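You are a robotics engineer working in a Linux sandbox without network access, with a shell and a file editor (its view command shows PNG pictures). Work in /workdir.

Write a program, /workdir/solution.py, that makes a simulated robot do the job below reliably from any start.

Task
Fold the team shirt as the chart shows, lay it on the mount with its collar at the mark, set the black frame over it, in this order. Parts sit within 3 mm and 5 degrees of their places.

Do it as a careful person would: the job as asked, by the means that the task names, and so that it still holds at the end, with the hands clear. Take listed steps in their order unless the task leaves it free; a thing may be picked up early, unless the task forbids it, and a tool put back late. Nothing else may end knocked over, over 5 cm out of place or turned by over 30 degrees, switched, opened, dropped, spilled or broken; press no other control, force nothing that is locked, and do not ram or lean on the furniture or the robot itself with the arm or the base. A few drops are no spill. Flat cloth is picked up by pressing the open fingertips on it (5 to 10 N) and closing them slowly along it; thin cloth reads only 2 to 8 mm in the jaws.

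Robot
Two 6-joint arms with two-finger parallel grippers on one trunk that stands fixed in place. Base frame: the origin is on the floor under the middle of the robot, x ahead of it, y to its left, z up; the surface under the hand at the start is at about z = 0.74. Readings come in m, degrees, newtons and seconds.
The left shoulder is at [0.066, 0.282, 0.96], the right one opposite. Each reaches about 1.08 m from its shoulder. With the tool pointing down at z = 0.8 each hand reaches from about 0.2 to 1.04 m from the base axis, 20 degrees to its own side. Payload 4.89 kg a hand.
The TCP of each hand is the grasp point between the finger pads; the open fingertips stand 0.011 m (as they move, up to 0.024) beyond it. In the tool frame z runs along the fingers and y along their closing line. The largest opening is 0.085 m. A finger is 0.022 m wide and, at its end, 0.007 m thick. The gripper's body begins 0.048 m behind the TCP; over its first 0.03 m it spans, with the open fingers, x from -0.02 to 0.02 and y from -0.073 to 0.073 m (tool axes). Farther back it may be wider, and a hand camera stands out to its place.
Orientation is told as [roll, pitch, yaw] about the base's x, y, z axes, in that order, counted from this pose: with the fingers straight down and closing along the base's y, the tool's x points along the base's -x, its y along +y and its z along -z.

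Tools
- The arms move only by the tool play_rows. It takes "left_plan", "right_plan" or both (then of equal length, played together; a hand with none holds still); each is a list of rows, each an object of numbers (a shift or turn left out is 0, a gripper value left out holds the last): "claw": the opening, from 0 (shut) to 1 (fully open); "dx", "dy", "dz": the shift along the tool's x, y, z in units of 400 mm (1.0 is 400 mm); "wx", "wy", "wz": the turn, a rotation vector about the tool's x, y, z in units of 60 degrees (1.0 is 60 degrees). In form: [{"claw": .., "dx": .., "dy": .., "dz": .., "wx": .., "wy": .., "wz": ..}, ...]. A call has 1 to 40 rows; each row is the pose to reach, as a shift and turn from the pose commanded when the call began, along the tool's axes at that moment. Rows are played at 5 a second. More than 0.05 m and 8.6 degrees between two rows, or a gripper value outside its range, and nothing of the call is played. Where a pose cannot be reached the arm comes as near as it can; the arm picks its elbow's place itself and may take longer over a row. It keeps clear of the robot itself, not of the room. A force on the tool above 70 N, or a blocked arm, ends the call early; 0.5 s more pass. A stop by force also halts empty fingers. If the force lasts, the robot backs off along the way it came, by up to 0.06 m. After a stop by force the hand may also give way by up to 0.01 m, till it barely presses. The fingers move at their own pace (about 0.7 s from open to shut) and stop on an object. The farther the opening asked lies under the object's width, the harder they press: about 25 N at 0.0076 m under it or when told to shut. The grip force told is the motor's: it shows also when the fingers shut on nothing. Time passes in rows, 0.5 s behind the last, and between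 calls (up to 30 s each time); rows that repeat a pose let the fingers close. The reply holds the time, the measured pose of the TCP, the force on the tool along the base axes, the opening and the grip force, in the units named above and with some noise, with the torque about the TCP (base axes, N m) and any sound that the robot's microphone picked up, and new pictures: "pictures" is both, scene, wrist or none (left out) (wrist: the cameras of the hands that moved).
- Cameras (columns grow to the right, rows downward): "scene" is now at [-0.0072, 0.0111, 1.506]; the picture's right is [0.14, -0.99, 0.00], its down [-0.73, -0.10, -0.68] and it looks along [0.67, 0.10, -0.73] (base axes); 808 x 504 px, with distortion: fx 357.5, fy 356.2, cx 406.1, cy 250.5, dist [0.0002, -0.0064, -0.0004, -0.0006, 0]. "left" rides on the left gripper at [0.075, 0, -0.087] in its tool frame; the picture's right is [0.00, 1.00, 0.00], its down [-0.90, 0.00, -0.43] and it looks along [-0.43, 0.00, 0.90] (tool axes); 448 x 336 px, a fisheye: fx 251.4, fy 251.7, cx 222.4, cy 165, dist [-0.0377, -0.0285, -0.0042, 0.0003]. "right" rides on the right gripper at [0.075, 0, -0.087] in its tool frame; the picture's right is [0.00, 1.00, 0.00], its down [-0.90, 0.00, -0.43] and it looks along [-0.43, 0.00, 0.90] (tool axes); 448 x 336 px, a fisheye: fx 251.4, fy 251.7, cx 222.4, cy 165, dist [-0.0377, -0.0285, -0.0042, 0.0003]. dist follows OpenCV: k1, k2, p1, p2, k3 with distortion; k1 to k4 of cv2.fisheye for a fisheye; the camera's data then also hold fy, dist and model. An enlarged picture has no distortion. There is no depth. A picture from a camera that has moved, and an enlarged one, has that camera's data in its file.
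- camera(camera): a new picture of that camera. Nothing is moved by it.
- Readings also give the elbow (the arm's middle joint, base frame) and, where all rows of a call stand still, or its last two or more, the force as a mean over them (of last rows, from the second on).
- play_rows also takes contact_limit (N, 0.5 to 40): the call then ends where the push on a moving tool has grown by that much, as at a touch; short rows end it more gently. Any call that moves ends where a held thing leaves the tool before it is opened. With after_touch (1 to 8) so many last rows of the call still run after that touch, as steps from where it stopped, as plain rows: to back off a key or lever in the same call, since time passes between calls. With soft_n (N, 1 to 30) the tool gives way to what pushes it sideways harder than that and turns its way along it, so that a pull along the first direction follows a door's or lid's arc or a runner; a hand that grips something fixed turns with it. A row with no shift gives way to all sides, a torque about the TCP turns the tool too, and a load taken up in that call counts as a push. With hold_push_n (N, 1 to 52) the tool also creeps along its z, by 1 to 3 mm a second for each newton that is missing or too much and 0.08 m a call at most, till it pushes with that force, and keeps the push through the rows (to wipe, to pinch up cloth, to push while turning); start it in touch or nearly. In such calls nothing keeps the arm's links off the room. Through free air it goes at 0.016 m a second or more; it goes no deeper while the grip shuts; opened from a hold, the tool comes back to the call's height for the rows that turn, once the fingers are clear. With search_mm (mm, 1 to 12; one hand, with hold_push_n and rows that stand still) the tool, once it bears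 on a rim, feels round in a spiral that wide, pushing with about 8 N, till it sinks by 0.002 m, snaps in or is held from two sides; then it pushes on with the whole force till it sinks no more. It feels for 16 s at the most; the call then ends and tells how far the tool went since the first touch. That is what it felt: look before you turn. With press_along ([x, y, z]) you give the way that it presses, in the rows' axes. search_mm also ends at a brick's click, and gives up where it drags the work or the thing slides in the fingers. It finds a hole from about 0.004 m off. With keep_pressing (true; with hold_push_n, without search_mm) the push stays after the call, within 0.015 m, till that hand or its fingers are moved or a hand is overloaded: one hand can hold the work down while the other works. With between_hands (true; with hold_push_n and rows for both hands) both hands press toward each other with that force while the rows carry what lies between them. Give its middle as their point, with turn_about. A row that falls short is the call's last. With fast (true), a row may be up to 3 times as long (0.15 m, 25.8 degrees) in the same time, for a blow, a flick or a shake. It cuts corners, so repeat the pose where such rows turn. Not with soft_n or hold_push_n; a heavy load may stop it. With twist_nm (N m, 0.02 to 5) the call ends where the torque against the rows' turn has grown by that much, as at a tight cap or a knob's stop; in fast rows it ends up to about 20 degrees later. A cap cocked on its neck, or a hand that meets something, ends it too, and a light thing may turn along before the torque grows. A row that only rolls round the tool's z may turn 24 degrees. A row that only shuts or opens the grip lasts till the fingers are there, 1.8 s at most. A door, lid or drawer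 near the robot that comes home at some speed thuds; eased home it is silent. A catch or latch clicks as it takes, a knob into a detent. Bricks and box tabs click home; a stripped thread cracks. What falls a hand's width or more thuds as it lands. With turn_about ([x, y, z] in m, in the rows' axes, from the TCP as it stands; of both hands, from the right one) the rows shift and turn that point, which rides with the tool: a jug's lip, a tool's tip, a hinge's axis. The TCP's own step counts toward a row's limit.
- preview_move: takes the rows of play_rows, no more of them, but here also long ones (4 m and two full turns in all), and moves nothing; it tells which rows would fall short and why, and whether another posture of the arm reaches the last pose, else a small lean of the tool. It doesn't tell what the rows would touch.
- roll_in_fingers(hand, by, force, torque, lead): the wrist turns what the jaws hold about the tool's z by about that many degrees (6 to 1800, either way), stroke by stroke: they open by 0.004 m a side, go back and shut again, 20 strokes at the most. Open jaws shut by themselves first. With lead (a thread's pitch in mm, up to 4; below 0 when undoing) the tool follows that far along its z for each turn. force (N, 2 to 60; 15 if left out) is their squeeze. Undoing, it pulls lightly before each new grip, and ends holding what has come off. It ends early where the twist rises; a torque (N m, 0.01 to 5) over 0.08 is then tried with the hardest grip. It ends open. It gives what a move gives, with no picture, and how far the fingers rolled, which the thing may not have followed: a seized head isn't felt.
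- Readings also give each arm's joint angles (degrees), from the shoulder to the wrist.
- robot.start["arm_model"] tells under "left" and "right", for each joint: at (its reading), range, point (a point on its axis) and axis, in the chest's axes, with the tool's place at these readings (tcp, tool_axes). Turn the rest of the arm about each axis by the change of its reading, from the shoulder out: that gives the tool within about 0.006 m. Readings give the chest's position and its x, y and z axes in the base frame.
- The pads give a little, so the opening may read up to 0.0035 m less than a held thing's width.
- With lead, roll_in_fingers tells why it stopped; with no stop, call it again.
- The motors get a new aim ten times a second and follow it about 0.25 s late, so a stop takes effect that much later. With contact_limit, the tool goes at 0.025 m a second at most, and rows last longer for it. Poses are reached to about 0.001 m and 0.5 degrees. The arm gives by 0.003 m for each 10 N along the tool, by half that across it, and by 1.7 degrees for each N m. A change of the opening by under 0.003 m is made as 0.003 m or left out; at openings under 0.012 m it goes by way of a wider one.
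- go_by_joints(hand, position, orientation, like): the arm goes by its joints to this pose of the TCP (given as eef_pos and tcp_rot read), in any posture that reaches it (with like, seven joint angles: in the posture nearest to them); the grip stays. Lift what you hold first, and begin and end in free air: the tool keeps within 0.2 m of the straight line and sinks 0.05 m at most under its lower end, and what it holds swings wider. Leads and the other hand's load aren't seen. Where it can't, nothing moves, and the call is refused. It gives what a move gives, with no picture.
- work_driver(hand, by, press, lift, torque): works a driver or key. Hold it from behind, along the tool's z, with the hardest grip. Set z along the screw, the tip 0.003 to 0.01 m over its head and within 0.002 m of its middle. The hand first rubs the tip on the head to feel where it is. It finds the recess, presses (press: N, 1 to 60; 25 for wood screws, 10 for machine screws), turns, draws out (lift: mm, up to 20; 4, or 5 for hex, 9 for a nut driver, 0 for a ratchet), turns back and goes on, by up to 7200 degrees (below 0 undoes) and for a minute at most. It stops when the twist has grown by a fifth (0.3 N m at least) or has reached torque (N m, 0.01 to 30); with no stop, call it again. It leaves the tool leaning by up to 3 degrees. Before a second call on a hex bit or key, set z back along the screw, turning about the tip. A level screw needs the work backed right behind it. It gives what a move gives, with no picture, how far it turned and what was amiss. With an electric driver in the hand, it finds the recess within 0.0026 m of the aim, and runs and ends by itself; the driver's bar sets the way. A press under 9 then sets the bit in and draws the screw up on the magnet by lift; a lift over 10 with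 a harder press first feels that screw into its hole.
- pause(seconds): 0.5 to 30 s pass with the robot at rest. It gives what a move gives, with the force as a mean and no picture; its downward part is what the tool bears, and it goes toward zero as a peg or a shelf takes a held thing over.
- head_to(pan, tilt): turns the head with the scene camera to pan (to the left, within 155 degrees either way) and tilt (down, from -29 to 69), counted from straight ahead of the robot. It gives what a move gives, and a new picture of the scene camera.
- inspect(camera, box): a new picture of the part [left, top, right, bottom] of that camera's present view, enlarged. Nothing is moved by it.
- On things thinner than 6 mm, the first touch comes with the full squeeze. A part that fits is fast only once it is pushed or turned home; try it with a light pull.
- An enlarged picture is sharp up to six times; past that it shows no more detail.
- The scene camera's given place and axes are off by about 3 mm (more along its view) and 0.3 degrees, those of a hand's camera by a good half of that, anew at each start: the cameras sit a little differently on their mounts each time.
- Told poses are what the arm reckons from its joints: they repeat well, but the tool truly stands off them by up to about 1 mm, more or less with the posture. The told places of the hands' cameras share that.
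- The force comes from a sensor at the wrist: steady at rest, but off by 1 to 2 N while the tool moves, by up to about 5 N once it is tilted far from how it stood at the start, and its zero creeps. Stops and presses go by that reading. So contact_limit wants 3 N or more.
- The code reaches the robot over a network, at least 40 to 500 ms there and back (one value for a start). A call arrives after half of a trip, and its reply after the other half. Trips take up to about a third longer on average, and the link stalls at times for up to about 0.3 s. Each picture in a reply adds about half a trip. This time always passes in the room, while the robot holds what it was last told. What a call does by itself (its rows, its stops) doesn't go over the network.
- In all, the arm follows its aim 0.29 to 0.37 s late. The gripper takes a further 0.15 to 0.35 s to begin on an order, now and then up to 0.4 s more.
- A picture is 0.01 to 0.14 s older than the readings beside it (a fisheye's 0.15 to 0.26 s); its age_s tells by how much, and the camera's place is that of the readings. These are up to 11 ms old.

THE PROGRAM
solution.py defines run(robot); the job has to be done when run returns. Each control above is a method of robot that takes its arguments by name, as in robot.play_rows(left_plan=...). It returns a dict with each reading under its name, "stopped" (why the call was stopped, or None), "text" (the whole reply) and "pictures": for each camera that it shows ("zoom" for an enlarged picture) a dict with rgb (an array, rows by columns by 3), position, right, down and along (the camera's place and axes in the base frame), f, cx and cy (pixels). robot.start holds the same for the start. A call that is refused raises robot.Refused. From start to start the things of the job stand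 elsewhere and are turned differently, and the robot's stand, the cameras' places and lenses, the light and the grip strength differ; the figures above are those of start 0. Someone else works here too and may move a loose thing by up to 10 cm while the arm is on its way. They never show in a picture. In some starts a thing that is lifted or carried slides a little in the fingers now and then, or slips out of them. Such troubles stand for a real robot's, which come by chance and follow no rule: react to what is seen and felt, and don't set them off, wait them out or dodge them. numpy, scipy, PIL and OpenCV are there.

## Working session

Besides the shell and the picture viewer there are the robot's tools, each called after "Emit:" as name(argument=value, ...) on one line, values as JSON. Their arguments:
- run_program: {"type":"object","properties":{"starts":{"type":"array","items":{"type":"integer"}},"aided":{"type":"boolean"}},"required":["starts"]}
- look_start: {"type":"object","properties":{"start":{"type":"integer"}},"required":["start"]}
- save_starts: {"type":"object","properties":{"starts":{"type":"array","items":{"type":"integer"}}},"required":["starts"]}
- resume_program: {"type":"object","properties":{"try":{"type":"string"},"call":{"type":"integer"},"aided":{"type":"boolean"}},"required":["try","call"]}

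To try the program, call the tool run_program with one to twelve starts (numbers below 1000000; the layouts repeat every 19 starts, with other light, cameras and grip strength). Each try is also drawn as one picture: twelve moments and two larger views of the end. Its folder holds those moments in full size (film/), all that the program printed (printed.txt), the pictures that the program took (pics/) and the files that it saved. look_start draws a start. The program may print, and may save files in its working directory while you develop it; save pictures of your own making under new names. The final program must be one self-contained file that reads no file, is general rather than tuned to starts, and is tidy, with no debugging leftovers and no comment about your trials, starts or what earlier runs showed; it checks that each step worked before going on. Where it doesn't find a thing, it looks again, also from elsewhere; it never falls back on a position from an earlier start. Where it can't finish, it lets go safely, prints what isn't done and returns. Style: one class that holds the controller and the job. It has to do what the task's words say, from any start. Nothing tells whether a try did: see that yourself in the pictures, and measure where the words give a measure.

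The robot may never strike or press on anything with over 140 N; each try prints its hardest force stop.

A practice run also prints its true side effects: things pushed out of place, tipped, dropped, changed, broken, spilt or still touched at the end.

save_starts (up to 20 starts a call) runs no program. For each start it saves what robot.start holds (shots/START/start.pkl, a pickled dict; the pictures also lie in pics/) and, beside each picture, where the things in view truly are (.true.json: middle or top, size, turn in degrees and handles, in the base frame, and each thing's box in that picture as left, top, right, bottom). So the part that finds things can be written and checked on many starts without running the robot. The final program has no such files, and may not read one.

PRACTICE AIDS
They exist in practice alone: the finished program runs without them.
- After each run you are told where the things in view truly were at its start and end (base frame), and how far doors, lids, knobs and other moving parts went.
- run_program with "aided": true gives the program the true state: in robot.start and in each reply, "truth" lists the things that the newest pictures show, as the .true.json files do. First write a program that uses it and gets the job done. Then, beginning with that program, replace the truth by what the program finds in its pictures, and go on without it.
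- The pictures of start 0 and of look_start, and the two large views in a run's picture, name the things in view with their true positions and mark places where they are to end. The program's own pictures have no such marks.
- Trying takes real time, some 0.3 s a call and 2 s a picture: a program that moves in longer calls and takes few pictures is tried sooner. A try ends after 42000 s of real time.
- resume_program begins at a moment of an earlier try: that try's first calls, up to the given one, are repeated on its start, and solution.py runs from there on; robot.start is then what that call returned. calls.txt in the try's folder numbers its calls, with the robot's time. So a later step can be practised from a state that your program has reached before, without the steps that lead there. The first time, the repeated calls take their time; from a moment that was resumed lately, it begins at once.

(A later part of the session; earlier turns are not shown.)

```bash
cd /workdir && sed -n 1,420p core.py
```

```text
"""Frames a team shirt: folds it by the chart, lays it on the mount, sets the box frame over it."""

from collections import namedtuple
from itertools import product

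import cv2
import numpy as np
from scipy.ndimage import map_coordinates
from scipy.spatial import cKDTree
from scipy.spatial.transform import Rotation

HANDS = ("left", "right")
SIDE = {"left": 1, "right": -1}
UP = np.array([0.0, 0.0, 1.0])
TOOL_DOWN = np.diag([-1.0, 1.0, -1.0])
JAW = 0.085  # largest opening
TIP = 0.024  # shut fingertips beyond the TCP
HALF_FINGER = 0.011
FULL_STRETCH = 0.808  # the most that is asked of upper arm and forearm together
PITCHES = range(-32, 53, 4)  # a negative one lowers the hand's camera
FINGER_ROW = 196  # a hand camera's picture is free of the fingers above this row
PINCH_OPENING = 0.028
PINCH_INSET = 0.011  # from the cloth's edge to the middle of the jaws
BEND = 0.005  # cloth that a crease takes up
HEM_CREASE = 0.204  # from the hem; the pinch itself draws some more cloth over the crease
HEM_MARGIN = 0.015  # from the strip's side to the middle of the jaws
END_GRIP = 0.069  # from the middle of the folded shirt to each hand
FOLD_TO_NECK = 0.209
OVERHANG = 0.018  # of the shoulders over the bench's edge, where they are taken
SCOOP_TILT = 42  # any more brings the wrists onto the robot's stand

# A lower fingertip's way up under the overhang: how far behind the bench's edge, how high, and the opening.
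SCOOP = [(-0.032, -0.018, 0.07), (-0.005, -0.018, 0.07), (-0.005, -0.014, 0.048), (-0.005, -0.007, 0.034), (-0.004, 0.0, 0.02)]

# The open end's way over the mount: how far past its middle, and how high over it.
LAY = [(-0.12, 0.25), (-0.12, 0.25), (-0.12, 0.19), (-0.06, 0.16), (0.01, 0.10), (0.058, 0.04), (0.08, 0.014), (0.115, 0.014)]

# The creases of the sides give way a little toward both ends. So they are laid with a taper:
# degrees toward the shoulder and toward the hem, for the left and the right side.
TAPER = {1: (1.0, 0.0), -1: (3.0, 0.0)}

# Half of the flat shirt's outline: u runs from the hem to the collar, v across.
HALF_SHIRT = [(0.0, 0.1665), (0.264, 0.1675), (0.251, 0.205), (0.341, 0.260), (0.409, 0.146),
              (0.440, 0.066), (0.451, 0.055), (0.442, 0.042), (0.436, 0.015)]
SHIRT = np.array(HALF_SHIRT + [(u, -v) for u, v in reversed(HALF_SHIRT)])
HALF_BODY = 0.1665
NECK = 0.436
FOLDED = (0.22, 0.18)  # length and width by the chart

# A box: its size, the heights of its foot and top over the bench, the colour channel that shows
# it best, and whether it is brighter (1) or darker (-1) than what lies round it.
Box = namedtuple("Box", "name length width foot top channel shade")
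BOARD = Box("mount", 0.264, 0.224, 0.008, 0.016, 2, 1)
FRAME = Box("frame", 0.292, 0.252, 0.0, 0.08, 0, -1)
WALL = 0.0125
RIMS = {BOARD: Box("mount's base", FRAME.length, FRAME.width, 0.0, BOARD.foot, 2, -1),
        FRAME: Box("frame's opening", FRAME.length - 2 * WALL, FRAME.width - 2 * WALL, FRAME.top, FRAME.top, 0, -1)}
GRIP_HEIGHT = 0.067  # of the fingertips on the frame's wall, just over its glass
CARRY_LIFT = 0.072

# A spot on the cloth's edge, the heading off the cloth there, and its place on that edge (see edge_spot).
Edge = namedtuple("Edge", "spot outward corner")


# ---------------------------------------------------------------- plane geometry
# A place is (x, y, heading in degrees) in the base frame.

def way(degrees):
    return np.array([np.cos(np.radians(degrees)), np.sin(np.radians(degrees)), 0.0])


def heading(vector):
    return np.degrees(np.arctan2(vector[1], vector[0]))


def wrap(degrees, period=360.0):
    return (degrees + period / 2) % period - period / 2


def to_base(place, points):
    axes = np.array([way(place[2])[:2], way(place[2] + 90)[:2]])
    return np.asarray(place[:2]) + np.asarray(points, float) @ axes


def to_local(place, points):
    axes = np.array([way(place[2])[:2], way(place[2] + 90)[:2]])
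    return (np.asarray(points, float)[..., :2] - np.asarray(place[:2])) @ axes.T


def along_outline(corners, step=0.002):
    """Evenly spaced points on a closed polygon, and the normal at each."""
    points, normals = [], []
    for a, b in zip(corners, np.roll(corners, -1, 0)):
        length = np.linalg.norm(b - a)
        count = max(1, int(length / step))
        points.append(a + (b - a) * np.arange(count)[:, None] / count)
        normals.append(np.tile([-(b - a)[1] / length, (b - a)[0] / length], (count, 1)))
    return np.vstack(points), np.vstack(normals)


def fit_outline(corners, points, place, keep=None):
    """Moves a polygon onto seen edge points. Gives its place and the share of it that was matched."""
    model, normals = along_outline(corners)
    if keep is not None:
        model, normals = model[keep(model)], normals[keep(model)]
    place = np.array(place, float)
    tree = cKDTree(points)
    for scale in np.geomspace(0.04, 0.003, 25):
        distance, nearest = tree.query(to_base(place, model))
        miss = np.sum((to_local(place, points[nearest]) - model) * normals, 1)
        weight = 1 / (1 + (distance / scale) ** 2)
        rows = np.c_[normals, normals[:, 1] * model[:, 0] - normals[:, 0] * model[:, 1]]
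        step = np.linalg.lstsq(rows * weight[:, None], miss * weight, rcond=None)[0]
        place = np.r_[to_base(place, step[:2]), place[2] + np.degrees(step[2])]
    return place, np.mean(distance < 0.006)


def corners_of(box):
    return np.array([(1, 1), (1, -1), (-1, -1), (-1, 1)]) * (box.length / 2, box.width / 2)


def fit_box(outline, near_heading):
    """The place, length and width of the box round an outline that heads as the outline's two sides do."""
    turn = min(near_heading + np.arange(-30, 31), key=lambda turn: np.ptp(to_local((0, 0, turn), outline), axis=0).prod())
    local = to_local((0, 0, turn), outline)
    u, v = (local - (local.min(0) + local.max(0)) / 2).T
    sides = [(np.abs(u) < 0.65 * u.max()) & (side * v > 0) for side in (1, -1)]
    turn += np.degrees(np.mean([np.polyfit(u[side], v[side], 1)[0] for side in sides]))
    local = to_local((0, 0, turn), outline)
    return np.r_[to_base((0, 0, turn), (local.min(0) + local.max(0)) / 2), turn], np.ptp(local, axis=0)


def fit_line(x, y, tolerance):
    """Slope and offset of the line that most of the points lie on, and their share."""
    best = np.ones(len(x), bool)
    most = 0
    picks = np.linspace(0, len(x) - 1, 14).astype(int)
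    for i in picks:
        for j in picks[picks > i]:
            if abs(x[j] - x[i]) > 1e-3:
                near = np.abs(y[i] + (y[j] - y[i]) / (x[j] - x[i]) * (x - x[i]) - y) < tolerance
                if near.sum() > most:
                    best, most = near, near.sum()
    slope, offset = np.polyfit(x[best], y[best], 1)
    return slope, offset, best.mean()


# ---------------------------------------------------------------- pictures

def project(picture, points):
    """Pixel coordinates of points in the base frame."""
    rays = np.asarray(points, float) - picture["position"]
    depth = np.maximum(rays @ picture["along"], 1e-3)
    x, y = rays @ picture["right"] / depth, rays @ picture["down"] / depth
    r2 = x * x + y * y
    if picture.get("model") == "fisheye":
        k, radius = picture["dist"], np.sqrt(r2) + 1e-9
        angle = np.arctan(radius)
        gain = angle * np.polyval([k[3], k[2], k[1], k[0], 1.0], angle ** 2) / radius
        x, y = x * gain, y * gain
    elif "dist" in picture:
        k1, k2, p1, p2, k3 = picture["dist"]
        gain = np.polyval([k3, k2, k1, 1.0], np.minimum(r2, 3.0))
        x, y = (x * gain + 2 * p1 * x * y + p2 * (r2 + 2 * x * x),
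                y * gain + 2 * p2 * x * y + p1 * (r2 + 2 * y * y))
    return np.stack([picture["cx"] + picture["f"] * x, picture["cy"] + picture.get("fy", picture["f"]) * y], -1)


def top_view(picture, place, u_range, v_range, z, step=0.001):
    """The picture redrawn on a level plane (rows along u, columns along v), and each cell's (u, v)."""
    cells = np.stack(np.meshgrid(np.arange(*u_range, step), np.arange(*v_range, step), indexing="ij"), -1)
    pixels = project(picture, np.dstack([to_base(place, cells), np.full(cells.shape[:2], z)])).astype(np.float32)
    return cv2.remap(picture["rgb"], pixels[..., 0], pixels[..., 1], cv2.INTER_LINEAR), cells


def is_red(rgb):
    """Where a picture shows the shirt's colour at half its strength or more, however pale the light makes it."""
    r, g, b = np.moveaxis(cv2.GaussianBlur(rgb, (3, 3), 0).astype(np.float32), -1, 0)
    redness = np.where((r > 45) & (g - b < 0.24 * (r - b)), (r - g) / np.maximum(r, 1), 0)
    return redness > 0.55 * np.median(np.r_[redness[redness > 0.3], 0.6])


def largest_blob(mask):
    """The largest patch of a mask with its holes filled, and the cells on its edge."""
    mask = cv2.morphologyEx(mask.astype(np.uint8), cv2.MORPH_OPEN, np.ones((3, 3), np.uint8))
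    contours = cv2.findContours(mask, cv2.RETR_EXTERNAL, cv2.CHAIN_APPROX_NONE)[0]
    filled = np.zeros_like(mask)
    if not contours:
        return filled > 0, np.zeros((0, 2), int)
    edge = max(contours, key=cv2.contourArea)
    cv2.drawContours(filled, [edge], -1, 1, cv2.FILLED)
    return filled > 0, edge[:, 0, ::-1]


def cloth_outline(picture, z, step=0.0015):
    """Edge points and area of the red cloth on the bench, in the base frame."""
    view, cells = top_view(picture, (0, 0, 0), (0.3, 1.25), (-0.85, 0.75), z, step)
    blob, edge = largest_blob(is_red(view))
    return cells[edge[:, 0], edge[:, 1]], blob.sum() * step ** 2


def fit_shirt(outline, headings, last=None):
    """The place of the shirt's body, whatever its sleeves do, and the share of it that was matched."""
    def body(points):
        return (points[:, 0] < 0.22) | (np.abs(points[:, 1]) < 0.14)

    guesses = [np.r_[outline.mean(0) - 0.235 * way(turn)[:2], turn] for turn in headings] + [last] * (last is not None)
    return max((fit_outline(SHIRT, outline, guess, body) for guess in guesses), key=lambda fit: fit[1])


def red_share(picture, place, u_range, z):
    """The share of a band along a place's heading that has the shirt's colour."""
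    return np.mean(is_red(top_view(picture, place, u_range, (-0.04, 0.04), z)[0]))


def shows_print(picture, place, neck, z):
    """Whether the chest's print shows below the neck, which lies so far ahead of a place."""
    return red_share(picture, place, (neck - 0.17, neck - 0.07), z) < 0.92


def find_bench_edge(picture, near, z):
    """The bench's front edge before the point near, as a place that heads away from the robot."""
    view, cells = top_view(picture, (near[0], near[1], 0), (-0.45, 0.1), (-0.3, 0.3), z, 0.002)
    view = cv2.GaussianBlur(view, (3, 3), 0).astype(np.float32)
    warmth = (view[..., 0] - view[..., 2]) / (view.max(-1) + 1)
    lit = view.max(-1) > 50
    grey = np.median(warmth[-130:][(lit & ~is_red(view.astype(np.uint8)))[-130:]])
    top = lit & (np.abs(warmth - grey) < 0.12)
    wood = lit & (warmth > grey + 0.15) & (view[..., 1] - view[..., 2] > 0.3 * (view[..., 0] - view[..., 2]))
    runs = np.cumsum(top, 0)[::-1]
    woods = np.cumsum(wood, 0)[::-1]
    score = (runs[:-12] - runs[6:-6]) + (woods[6:-6] - woods[12:])
    rows = len(top) - 7 - np.argmax(score >= np.maximum(score.max(0) - 1, 9), 0)
    seen = score.max(0) >= 9
    if seen.sum() < 40:
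        return None
    points = cells[rows[seen], np.nonzero(seen)[0]]
    slope, offset, share = fit_line(points[:, 1], points[:, 0], 0.004)
    return np.array([near[0] + offset, near[1], -np.degrees(np.arctan(slope))]) if share > 0.4 else None


def shade_at(picture, points, channel):
    """Log brightness at points in the base frame; NaN where the picture doesn't show them."""
    image = np.log(cv2.GaussianBlur(picture["rgb"][..., channel].astype(np.float32), (3, 3), 0) + 10)
    if picture.get("model") == "fisheye":
        image = image[:FINGER_ROW]
    pixels = project(picture, points)
    return map_coordinates(image, [pixels[..., 1], pixels[..., 0]], order=1, cval=np.nan)


def refine_bench_edge(picture, edge, z):
    """The bench's edge close to a place on it, as a hand camera shows it on both sides of the folded shirt."""
    cells = np.moveaxis(np.mgrid[-0.03:0.03:0.0005, 0.11:0.14:0.002], 0, -1)
    points = to_base(edge, [cells, cells * (1, -1)])
    shades = shade_at(picture, np.insert(points, 2, z, -1), 2)
    rises = np.nan_to_num(shades[:, 8:] - shades[:, :-8]).mean(2).min(0)
    if rises.max() < 0.04:
        raise RuntimeError("the bench's edge is not under the hand's camera")
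    return np.r_[to_base(edge, (cells[rises.argmax() + 5, 0, 0], 0)), edge[2]]


def silhouette(picture, box, centres, turn, z, step):
    """Points on a box's outline as a camera sees it, for each of its centres, and the outward normals."""
    points, normals = (to_base((0, 0, turn), part) for part in along_outline(corners_of(box), step))
    normals *= np.sign(np.sum(points * normals, 1))[:, None]
    points = np.asarray(centres)[..., None, :] + points
    far = np.sum((points - picture["position"][:2]) * normals, -1) > 0
    return np.concatenate([points, z + np.where(far, box.top, box.foot)[..., None]], -1), np.c_[normals, 0 * normals[:, 0]]


def search_box(picture, outlines, centres, turns, z, gap):
    """Of all these centres and headings, the place where a box's outlines show best."""
    best = (-np.inf, None)
    for turn in turns:
        scores = np.zeros(len(centres))
        for box in outlines:
            points, normals = silhouette(picture, box, centres, turn, z, 0.03)
            inside, outside = shade_at(picture, [points - gap * normals, points + gap * normals], box.channel)
            scores += np.nan_to_num(np.clip(box.shade * (inside - outside), -0.1, 0.3)).mean(1)
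        best = max(best, (scores.max(), np.r_[centres[scores.argmax()], turn]), key=lambda found: found[0])
    return best[1]


def refine_box(picture, box, place, z):
    """Fits a box's outline to the edges near a place. Gives its place and the share that was matched."""
    centres = place[:2] + np.mgrid[-0.03:0.031:0.003, -0.03:0.031:0.003].reshape(2, -1).T
    outlines = [box, RIMS[box]] if picture.get("model") == "fisheye" else [box]
    place = search_box(picture, outlines, centres, place[2] + np.arange(-6, 6.1, 1.5), z, 0.004)
    for reach in (0.007, 0.005):
        points, normals = silhouette(picture, box, place[:2], place[2], z, 0.002)
        offsets = np.arange(-reach, reach, 0.0002)[:, None, None]
        shades = np.exp(shade_at(picture, points + offsets * normals, box.channel))
        falls = np.nan_to_num(box.shade * (shades[:-16] - shades[16:]) / shades.mean(0))
        edges = (points + offsets[falls.argmax(0) + 8, 0] * normals)[falls.max(0) > 0.04, :2]
        if len(edges) < 50:
            return place, 0.0
        place = fit_outline(corners_of(box), edges, place)[0]
    miss = np.abs((np.abs(to_local(place, edges)) - corners_of(box)[0]).max(1))
    return place, np.sum(miss < 0.003) / max(np.isfinite(shades).all(0).sum(), 0.7 * len(points))


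def seen_outline(picture, near, z, radius=0.06):
    """Points on the cloth's edge round a spot, as a hand camera shows them past its fingers."""
    place = (near[0], near[1], 0)
    view, cells = top_view(picture, place, (-radius, radius), (-radius, radius), z)
    points = to_base(place, cells)
    pixels = project(picture, np.dstack([points, np.full(cells.shape[:2], z)]))
    clear = np.all((pixels > 4) & (pixels < (picture["rgb"].shape[1] - 4, FINGER_ROW)), -1)
    clear = cv2.erode(np.pad(clear[1:-1, 1:-1], 1).astype(np.uint8), np.ones((5, 5), np.uint8)) > 0
    edge = largest_blob(is_red(view))[1]
    edge = edge[clear[edge[:, 0], edge[:, 1]]]
    return points[edge[:, 0], edge[:, 1]]


def merged_outline(pictures, near, z):
    """The cloth's outlines in several pictures from above, laid on their common middle."""
    outlines = [seen_outline(picture, near, z, 0.3) for picture in pictures]
    if min(map(len, outlines)) < 300:
        raise RuntimeError("the shirt is not under the hand's camera")
    middle = np.mean([outline.mean(0) for outline in outlines], 0)
    return np.vstack([outline - outline.mean(0) + middle for outline in outlines])


def edge_spot(outline, near, outward, corner):
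    """The point of an edge to pinch, close to near; outward heads off the cloth.

    corner is None for the edge straight ahead, 0 for its outermost peak, or the signed distance
    to keep from the corner that lies to the left (+) or right (-) of that heading.
    """
    place = (near[0], near[1], outward)
    local = to_local(place, outline)
    local = local[np.hypot(*local.T) < 0.045]
    if len(local) < 12:
        raise RuntimeError("the cloth's edge is not where it was seen")
    ahead, across = local.T
    if corner is None:
        shift = 0.0
    elif corner == 0:
        shift = across[ahead > ahead.max() - 0.004].mean()
    else:
        sign = np.sign(corner)
        shift = sign * (sign * across[ahead > ahead.max() - 0.025]).max() - corner
    band = np.abs(across - shift) < 0.005
    if not band.any() or np.hypot(np.percentile(ahead[band], 80), shift) > 0.038:
        raise RuntimeError("the cloth's edge is not where it was seen")
    return to_base(place, (np.percentile(ahead[band], 80), shift))


# ---------------------------------------------------------------- arm geometry
# A pose is (x, y, z, roll, pitch, yaw) of the TCP.

def axes_of(pose):
    return Rotation.from_euler("xyz", pose[3:], degrees=True).as_matrix() @ TOOL_DOWN


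def pose_at(point, angles, first=None):
    """The pose that puts the lowest edge of the shut fingertips at a point; or the edge that was lowest at first."""
    lean = axes_of(np.r_[point, angles if first is None else first])[2, 0]
    return np.r_[point - axes_of(np.r_[point, angles]) @ (-HALF_FINGER * np.clip(4 * lean, -1, 1), 0, TIP), angles]


def hinged(yaw, tilt, pitch):
    """The angles of a leaning tool that is tilted about the level line across its jaws."""
    return Rotation.from_euler("ZXY", (yaw, tilt, pitch), degrees=True).as_euler("xyz", degrees=True)


def tip_rise(opening):
    """How far the fingertips draw back as the jaws open."""
    return 0.013 * (opening / JAW) ** 2.4


def shifted(pose, shift):
    return pose + np.r_[shift, 0, 0, 0]


def arm_state(hand, pose):
    """The arm at a pose: how far it is stretched, the heading of its plane, and its wrist's roll."""
    across, _, along = axes_of(pose).T
    wrist = pose[:3] - 0.242 * along - arm_base(hand)
    swing = heading(wrist) + SIDE[hand] * np.degrees(np.arcsin(min(1, 0.134 / np.hypot(*wrist[:2]))))
    link = np.cross(along, way(swing + 90))
    link /= np.linalg.norm(link)
    end = wrist - 0.1 * link
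    roll = np.degrees(np.arctan2(np.cross(link, across) @ along, -link @ across))
    return np.hypot(end @ way(swing), end[2]), swing, roll


def arm_base(hand):
    return np.array([0.06, 0.42 * SIDE[hand], 0.96])


def unwound(hand, pose):
    """The pose with its yaw counted so that the wrist gets there within its range."""
    _, swing, roll = arm_state(hand, pose)
    return np.r_[pose[:5], swing + roll + wrap(pose[5] - swing - roll)]


def can_follow(hand, poses):
    """Whether the arm reaches all the poses, one after another, without its wrist running into its stop."""
    last = None
    for pose in poses:
        stretch, _, roll = arm_state(hand, pose)
        if stretch > FULL_STRETCH or abs(roll) > 171 or last is not None and abs(roll - last) > 180:
            return False
        last = roll
    return True


def leaning(hand, points, yaws, least=0, tilts=0):
    """Poses through the points at these yaws and tilts that lean about the jaws' closing line as the reach asks,
    and by least at least. None if nothing reaches."""
    for skew in (0, -8, 8):
        turns = np.broadcast_to(yaws, len(points)) + skew
        first, last = ([p for p in PITCHES if p <= -least and can_follow(hand, [pose_at(points[i], (0, p, turns[i]))])]
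                       for i in (0, -1))
        for ends in sorted(product(first, last), key=sum, reverse=True):
            angles = [hinged(*now) for now in np.broadcast(turns, tilts, np.linspace(*ends, len(points)))]
            poses = [pose_at(point, now, angles[0]) for point, now in zip(points, angles)]
            if can_follow(hand, poses):
                return poses
```

```bash
cd /workdir && sed -n 420,780p core.py
```

```text
                return poses
    return None


def holding(hand, points, yaws):
    """Poses through the points at these yaws, all with the same lean, the least that reaches; or None."""
    for pitch, half_turn in product(sorted(PITCHES, key=abs)[:-3], (0, 180)):
        poses = [pose_at(point, (0, pitch, yaw + half_turn)) for point, yaw in zip(points, yaws)]
        if can_follow(hand, poses):
            return poses
    return None


def within_reach(hand, pose):
    """The pose, drawn back toward the shoulder as far as the arm needs."""
    while arm_state(hand, pose)[0] > FULL_STRETCH:
        pose = shifted(pose, -0.005 * way(heading(pose[:3] - arm_base(hand))))
    return pose


def arch(start, end, height, count):
    """Points along a flat arch from start to end."""
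    angles = np.linspace(0, np.pi, count)[:, None]
    return start + (end - start) * (1 - np.cos(angles)) / 2 + UP * height * np.sin(angles)


class ShirtFramer:
    """The controller of both arms, and the job."""

    def __init__(self, robot):
        self.robot = robot
        self.now = dict(robot.start)
        self.table = 0.74
        self.scene = None
        self.above = []
        self.bench = None
        self.edge = None
        self.shirt = None
        self.mount = None
        self.mount_home = None

    # ------------------------------------------------------------ moving

    def call(self, control, **arguments):
        reply = getattr(self.robot, control)(**arguments)
        self.now.update(reply)
        return reply

    def pose(self, hand):
        return unwound(hand, np.r_[self.now[hand + "_eef_pos"], self.now[hand + "_tcp_rot"]])

    def width(self, hand):
        return self.now[hand + "_gripper_width"]

    def row(self, hand, pose, opening):
        here = self.pose(hand)
        back = axes_of(here).T
        turn = Rotation.from_matrix(back @ axes_of(pose)).as_rotvec(degrees=True)
        row = dict(zip(("dx", "dy", "dz", "wx", "wy", "wz"), np.r_[back @ (pose - here)[:3] / 0.4, turn / 60].tolist()))
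        return row if opening is None else dict(row, claw=float(opening / JAW))

    def move(self, paths, opening=None, step=0.045, pictures="none", **options):
        """Takes hands through their lists of poses, in step. Tells whether they got to the end."""
        corners = np.array([[self.pose(hand)] + [unwound(hand, pose) for pose in path] for hand, path in paths.items()])
        poses = []
        for start, end in zip(corners.swapaxes(0, 1)[:-1], corners.swapaxes(0, 1)[1:]):
            count = np.ceil(max(np.linalg.norm((end - start)[:, :3], axis=1).max() / step,
                                np.linalg.norm((end - start)[:, 3:], axis=1).max() / 7.0, 1))
            poses += [start + (end - start) * (i + 1) / count for i in range(int(count))]
        for first in range(0, len(poses), 40):
            part = poses[first:first + 40]
            plans = {hand + "_plan": [self.row(hand, pose[i], opening) for pose in part] for i, hand in enumerate(paths)}
            reply = self.call("play_rows", **plans, **options, pictures=pictures if first + 40 >= len(poses) else "none")
            if reply["stopped"] or any(np.linalg.norm((self.pose(hand) - part[-1][i])[:3]) > 0.008
                                       for i, hand in enumerate(paths)):
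                return False
        return True

    def travel(self, goals, opening=None, **options):
        """Goes up clear of the things on the bench, across, and down to the goals."""
        paths = {}
        for hand, goal in goals.items():
            here = self.pose(hand)
            clear = self.table + (0.15 if np.linalg.norm((goal - here)[:2]) > 0.03 else 0.0)
            paths[hand] = [within_reach(hand, shifted(pose, UP * max(0, clear - pose[2]))) for pose in (here, goal)] + [goal]
        if not self.move(paths, opening, **options):
            raise RuntimeError("an arm did not get to its place")

    def grip(self, hands, openings, **options):
        plans = {hand + "_plan": [{"claw": float(opening / JAW)} for opening in openings] for hand in hands}
        return self.call("play_rows", **plans, **options)

    def park(self, yaws):
        """Takes hands out of the head camera's view of the bench."""
        self.travel({hand: np.array([0.4, 0.56 * SIDE[hand], self.table + 0.32, 0, 0, yaw]) for hand, yaw in yaws.items()})

    def point(self, place, u, v, height=0.0):
        return np.r_[to_base(place, (u, v)), self.table + height]

    # ------------------------------------------------------------ looking

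    def views(self):
        """Pictures of the bench from the head, each from another side, with both arms out of the way."""
        self.park(dict.fromkeys(HANDS, 0))
        for pan in (0, 20, -20):
            self.scene = self.call("head_to", pan=pan, tilt=45)["pictures"]["scene"]
            yield self.scene

    def zoom(self, points):
        pixels = project(self.scene, points)
        low = np.maximum(pixels.min(0), 0)
        high = np.minimum(pixels.max(0), np.array(self.scene["rgb"].shape[1::-1]) - 1)
        return self.call("inspect", camera="scene", box=[int(x) for x in np.r_[low, high]])["pictures"]["zoom"]

    def look_at_cloth(self, height=0.003):
        """The outline of the shirt, seen from the head."""
        for picture in self.views():
            outline, area = cloth_outline(picture, self.table + height)
            if area > 0.02:
                low, high = outline.min(0) - 0.05, outline.max(0) + 0.05
                picture = self.zoom([(x, y, self.table) for x in (low[0], high[0]) for y in (low[1], high[1])])
                return cloth_outline(picture, self.table + height)[0]
        raise RuntimeError("the shirt is not to be seen")

    def look_for(self, box):
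        """The place of the mount or the frame, seen from the head. It heads along its length."""
        centres = to_base(self.bench, np.mgrid[0.05:0.5:0.012, -0.7:0.75:0.012].reshape(2, -1).T)
        turns = self.bench[2] + (np.arange(-90, 90, 5) if box is FRAME else np.arange(-40, 41, 5))
        for picture in self.views():
            place = search_box(picture, [box], centres, turns, self.table, 0.008)
            place, share = refine_box(picture, box, place, self.table)
            if share > 0.4:
                return place
        raise RuntimeError(f"the {box.name} is not to be seen")

    def overhead(self, spot, height):
        """Two pictures from above a spot, from opposite sides so that the camera's own errors cancel."""
        hand, other = HANDS if spot[1] > 0.2 else HANDS[::-1]
        self.park({other: 0})
        self.above = []
        for yaw in sorted((-90, 90), key=lambda yaw: abs(yaw - self.pose(hand)[5])):
            self.travel({hand: within_reach(hand, np.r_[spot[:2], self.table + height + 0.28, 0, 0, yaw])}, JAW)
            self.above.append(self.grip([hand], [JAW], pictures="wrist")["pictures"][hand])
        return self.above

    def locate(self, box, last=None):
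        """A box's exact place. The search begins where it last lay, if that is known."""
        for guess in (last, None):
            guess = self.look_for(box) if guess is None else guess
            places, shares = zip(*(refine_box(picture, box, guess, self.table) for picture in self.overhead(guess, box.top)))
            if min(shares) > 0.55 and np.linalg.norm((places[0] - places[1])[:2]) < 0.02:
                return np.mean(places, 0)
        raise RuntimeError(f"the {box.name} is not where the head sees it")

    def survey(self, height):
        """The exact outline of the partly or wholly folded shirt."""
        middle = self.look_at_cloth(height).mean(0)
        return merged_outline(self.overhead(middle, height), middle, self.table + height)

    # ------------------------------------------------------------ handling cloth

    def pinch(self, edges, poses, height=0.002, opening=PINCH_OPENING, inset=PINCH_INSET):
        """Pinches the cloth at its edges, near the poses planned for that.

        Gives how far each edge truly lay from its spot, or nothing if a hand got no hold.
        """
        yaws = {hand: pose[5] for hand, pose in poses.items()}
        self.park(yaws)
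        try:
            self.travel({hand: within_reach(hand, pose_at(np.r_[edge.spot, self.table + 0.055], poses[hand][3:]))
                         for hand, edge in edges.items()}, opening)
            pictures = self.grip(edges, [opening], pictures="wrist")["pictures"]
            shifts, paths = {}, {}
            for hand, edge in edges.items():
                spot = edge_spot(seen_outline(pictures[hand], edge.spot, self.table + height), *edge)
                shifts[hand] = np.r_[spot - edge.spot, 0]
                middle = np.r_[spot, self.table + height] - inset * way(edge.outward)
                paths[hand] = [pose_at(middle + UP * lift, poses[hand][3:]) for lift in (0.03, 0.006)]
            if self.move(paths):
                self.press_and_shut(list(edges), opening)
                if self.holds(edges):
                    return shifts
            self.let_go(edges)
        except RuntimeError as trouble:
            print(f"No hold on the cloth: {trouble}.")
        self.park(yaws)
        return {}

    def press_and_shut(self, hands, opening):
        """Presses the open fingertips down and shuts them; together, if the hands lean alike."""
        down = {hand: axes_of(self.pose(hand)).T @ -UP for hand in hands}
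        alike = abs(down[hands[0]][0] - down[hands[-1]][0]) < 0.16
        for group in [hands] if alike else [[hand] for hand in hands]:
            self.grip(group, [opening] * 5 + [0], hold_push_n=7, press_along=np.mean([down[hand] for hand in group], 0).tolist())

    def holds(self, hands):
        return all(0.0008 < self.width(hand) < 0.02 for hand in hands)

    def let_go(self, hands, sweep=0 * UP, opening=PINCH_OPENING):
        """Opens the fingers, and strokes the pinched ends flat on the way out."""
        self.grip(hands, [opening])
        self.move({hand: [within_reach(hand, shifted(self.pose(hand), sweep + lift * UP)) for lift in (0, 0.04)]
                   for hand in hands}, step=0.02)

    def set_down(self):
        """Lowers whatever the hands still hold onto the bench, and lets go of it."""
        hands = [hand for hand in HANDS if self.holds([hand])]
        if not hands:
            return
        poses = {hand: self.pose(hand) for hand in hands}
        if min(to_local(self.bench, pose)[0] for pose in poses.values()) < -0.02:
            self.move({hand: [within_reach(hand, shifted(pose, 0.4 * way(self.bench[2])))] for hand, pose in poses.items()})
        drop = min(self.pose(hand)[2] for hand in hands) - self.table - TIP - 0.01
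        self.move({hand: [shifted(self.pose(hand), -max(drop, 0) * UP)] for hand in hands}, contact_limit=6)
        self.let_go(hands, opening=0.045)

    def fold_course(self, hand, edge, crease, heights, camera, count=9, lean=0, tilt=0):
        """The poses that carry an edge over a crease, a place that heads toward it; None if out of reach.

        heights are those of the edge, the arch and the landing. The hand's camera goes toward camera.
        At the top of the arch the wrist is tilted aside by tilt.
        """
        u, v = to_local(crease, edge.spot - PINCH_INSET * way(edge.outward)[:2])
        points = arch(self.point(crease, u, v, heights[0]), self.point(crease, BEND - u, v, heights[2]), heights[1], count)
        share = np.linspace(0, 1, count)
        yaws = camera + 180 + wrap(edge.outward + 90 - camera, 180) - 2 * wrap(edge.outward - crease[2]) * share
        return leaning(hand, points, yaws, lean, tilt * np.sin(np.pi * share))

    def take(self, edges, courses, **options):
        """Pinches edges at the start of their courses. Gives the courses moved to where the edges lay."""
        shifts = self.pinch(edges, {hand: courses[hand][0] for hand in edges}, **options)
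        return {hand: [within_reach(hand, shifted(pose, shift)) for pose in courses[hand][1:]] for hand, shift in shifts.items()}

    def carry(self, paths, **options):
        if not (paths and self.move(paths, 0.0, **options) and self.holds(paths)):
            raise RuntimeError("the hands have no hold")

    def slide(self, spots, place, goal, height):
        """Presses open fingertips on spots (u, v, turn) of the cloth, and draws it from its place to a goal."""
        paths = {hand: holding(hand, [self.point(at, u, v, height - tip_rise(0.08)) for at in (place, goal)],
                               [at[2] + turn for at in (place, goal)]) for hand, (u, v, turn) in spots.items()}
        if not all(paths.values()):
            raise RuntimeError("the cloth lies out of reach")
        self.travel({hand: shifted(path[0], 0.02 * UP) for hand, path in paths.items()}, 0.08)
        for hand, path in paths.items():
            self.move({hand: [shifted(path[0], -0.012 * UP)]}, step=0.01, contact_limit=3)
        self.move({hand: [self.pose(hand), self.pose(hand) + path[1] - path[0]] for hand, path in paths.items()},
                  step=0.012, hold_push_n=4)
        self.move({hand: [within_reach(hand, shifted(self.pose(hand), 0.06 * UP))] for hand in spots})

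    # ------------------------------------------------------------ handling the mount and the frame

    def push_mount(self, goal):
        """Pushes the mount to a place on its left, with both open fingertips against its base."""
        u, v = to_local(self.mount, goal)
        touch = -np.array([u / v, 1]) * (FRAME.width / 2 + HALF_FINGER)
        course = [(self.mount, 0.01, 0.03), (self.mount, 0.01, 0.0025), (goal, 0, 0.0025), (goal, 0.01, 0.03)]
        poses = [pose_at(self.point(at, touch[0], touch[1] - gap, height - tip_rise(0.08)), (0, 0, at[2] + 90))
                 for at, gap, height in course]
        self.travel({"right": poses[0]}, 0.08)
        if self.move({"right": poses[1:2]}, step=0.01, contact_limit=5) and self.move({"right": poses[2:]}, step=0.015):
            self.mount = goal

    def clasp(self, poses):
        """Shuts hands on the frame's walls at these poses, or higher where the frame stands higher."""
        self.travel({hand: within_reach(hand, shifted(pose, 0.045 * UP)) for hand, pose in poses.items()}, 0.045)
        for hand, pose in poses.items():
            if not self.move({hand: [pose]}, step=0.015, contact_limit=5):
                self.move({hand: [shifted(self.pose(hand), 0.004 * UP)]})
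        self.grip(poses, [0.0, 0.0])
        if any(abs(self.width(hand) - WALL) > 0.005 for hand in poses):
            self.unclasp(poses)
            raise RuntimeError("the hands missed the frame's walls")

    def unclasp(self, hands):
        self.grip(hands, [0.045, 0.045])
        self.move({hand: [within_reach(hand, shifted(self.pose(hand), 0.05 * UP))] for hand in hands})

    def drag_frame(self, hand, frame, shifts, rest=0.0):
        """Draws the frame along by the wall that lies ahead, so that it doesn't turn."""
        half = corners_of(FRAME)[0] - WALL / 2
        ahead = to_local((0, 0, frame[2]), shifts[0]) / half
        wall = np.argmax(np.abs(ahead))
        spot = np.clip(ahead / abs(ahead[wall]), -0.7, 0.7)
        spot[wall] = np.sign(ahead[wall])
        points = [self.point(frame, *spot * half, GRIP_HEIGHT + rest) + np.r_[shift, 0] for shift in [(0, 0), *shifts]]
        poses = holding(hand, points, [wrap(frame[2] + 90 * (1 - wall), 180)] * len(points))
        if poses is None:
            raise RuntimeError("the frame stands out of reach")
        self.park({other: 0 for other in HANDS if other != hand})
        self.clasp({hand: poses[0]})
        self.move({hand: poses[1:]}, step=0.02)
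        self.unclasp([hand])

    def frame_courses(self, stations):
        """The poses of both hands on opposite walls of the frame as it passes the stations
        (x, y, heading, lift), with the grips that need the least lean. None if out of reach."""
        end, flank = corners_of(FRAME)[0] - WALL / 2
        choices = []
        for u, v, turn in ((-end, 0.06, 90), (-end, 0.085, 90), (-0.105, flank, 0), (-0.05, flank, 0)):
            courses = {hand: holding(hand, [self.point(at, side * u, side * v, GRIP_HEIGHT + at[3]) for at in stations],
                                     [at[2] + turn for at in stations]) for hand, side in SIDE.items()}
            if all(courses.values()):
                choices.append(courses)
        return min(choices, key=lambda courses: sum(course[0][4] ** 2 for course in courses.values()), default=None)

    def plan_carry(self, frame, goal, rest):
        """Both hands' courses that lift the frame, carry it to a goal and set it down at the height rest."""
        frame = np.r_[frame[:2], goal[2] - 60 + wrap(frame[2] - goal[2] + 60, 180)]
        return self.frame_courses([np.r_[frame, 0], *np.linspace(np.r_[frame, CARRY_LIFT], np.r_[goal, CARRY_LIFT], 16),
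                                   np.r_[goal, rest + 0.025], np.r_[goal, rest]])

    def carry_frame(self, courses):
        """Carries the frame along its courses. If it lands high, it is circled about till it sinks."""
        if courses is None:
            raise RuntimeError("the frame's way is out of reach")
        self.clasp({hand: course[0] for hand, course in courses.items()})
        self.carry({hand: course[1:-1] for hand, course in courses.items()}, step=0.03)
        for radius in (0.003, 0.005, None):
            self.move({hand: [np.r_[self.pose(hand)[:2], course[-1][2] - 0.001, course[-1][3:]]] for hand, course in courses.items()},
                      step=0.002, contact_limit=4)
            high = np.mean([self.pose(hand)[2] - course[-1][2] for hand, course in courses.items()])
            if radius is None or not 0.002 < high < 0.011 or not self.holds(HANDS):
                break
            circle = [radius * way(turn) for turn in range(0, 361, 45)] + [0 * UP]
            self.move({hand: [shifted(self.pose(hand), shift - 0.001 * UP) for shift in circle] for hand in HANDS}, step=0.002)
        self.unclasp(HANDS)

    def frame_is_down(self, frame):
        """Feels over two opposite corners whether a wall rides on the mount's board."""
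        for side in (1, -1):
            corner = side * (corners_of(FRAME)[0] - WALL / 2)
            poses = holding("right", [self.point(frame, *corner, BOARD.foot + FRAME.top + gap) for gap in (0.025, 0.003)], (0, 0))
            self.travel({"right": poses[0]}, 0.0)
            if not self.move({"right": poses[1:] * 2}, step=0.004, contact_limit=3):
                return False
        return True

    # ------------------------------------------------------------ the job
    # Each step looks first. It gives True if it finds its work done; else it acts, and is called again.

    def find_room(self):
        """Sets the bench's origin on its edge, before the free room between the mount and the frame.

        A frame that stands where both arms have to work is drawn a little aside.
        """
        middle = self.look_at_cloth().mean(0)
        edges = (find_bench_edge(picture, middle, self.table) for picture in self.views())
        self.bench = next((edge for edge in edges if edge is not None), None)
        if self.bench is None:
            raise RuntimeError("the bench's edge is not to be seen")
        right = to_local(self.bench, to_base(self.look_for(BOARD), corners_of(FRAME)))[:, 1].max() + 0.28
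        frame = self.look_for(FRAME)
        u, v = to_local(self.bench, to_base(frame, along_outline(corners_of(FRAME))[0])).T
        left = np.min(v - np.interp(u, (0.2, 0.3), (0.31, 0.28)))
        wish = -to_base(self.bench, (0.4, 0))[1]
        if left < wish - 0.15:
            goal = to_base(self.bench, (0.18, to_local(self.bench, frame)[1] + wish - 0.13 - left))
            frame = self.locate(FRAME, frame)
            self.drag_frame("left", frame, [goal - frame[:2]])
            return False
```

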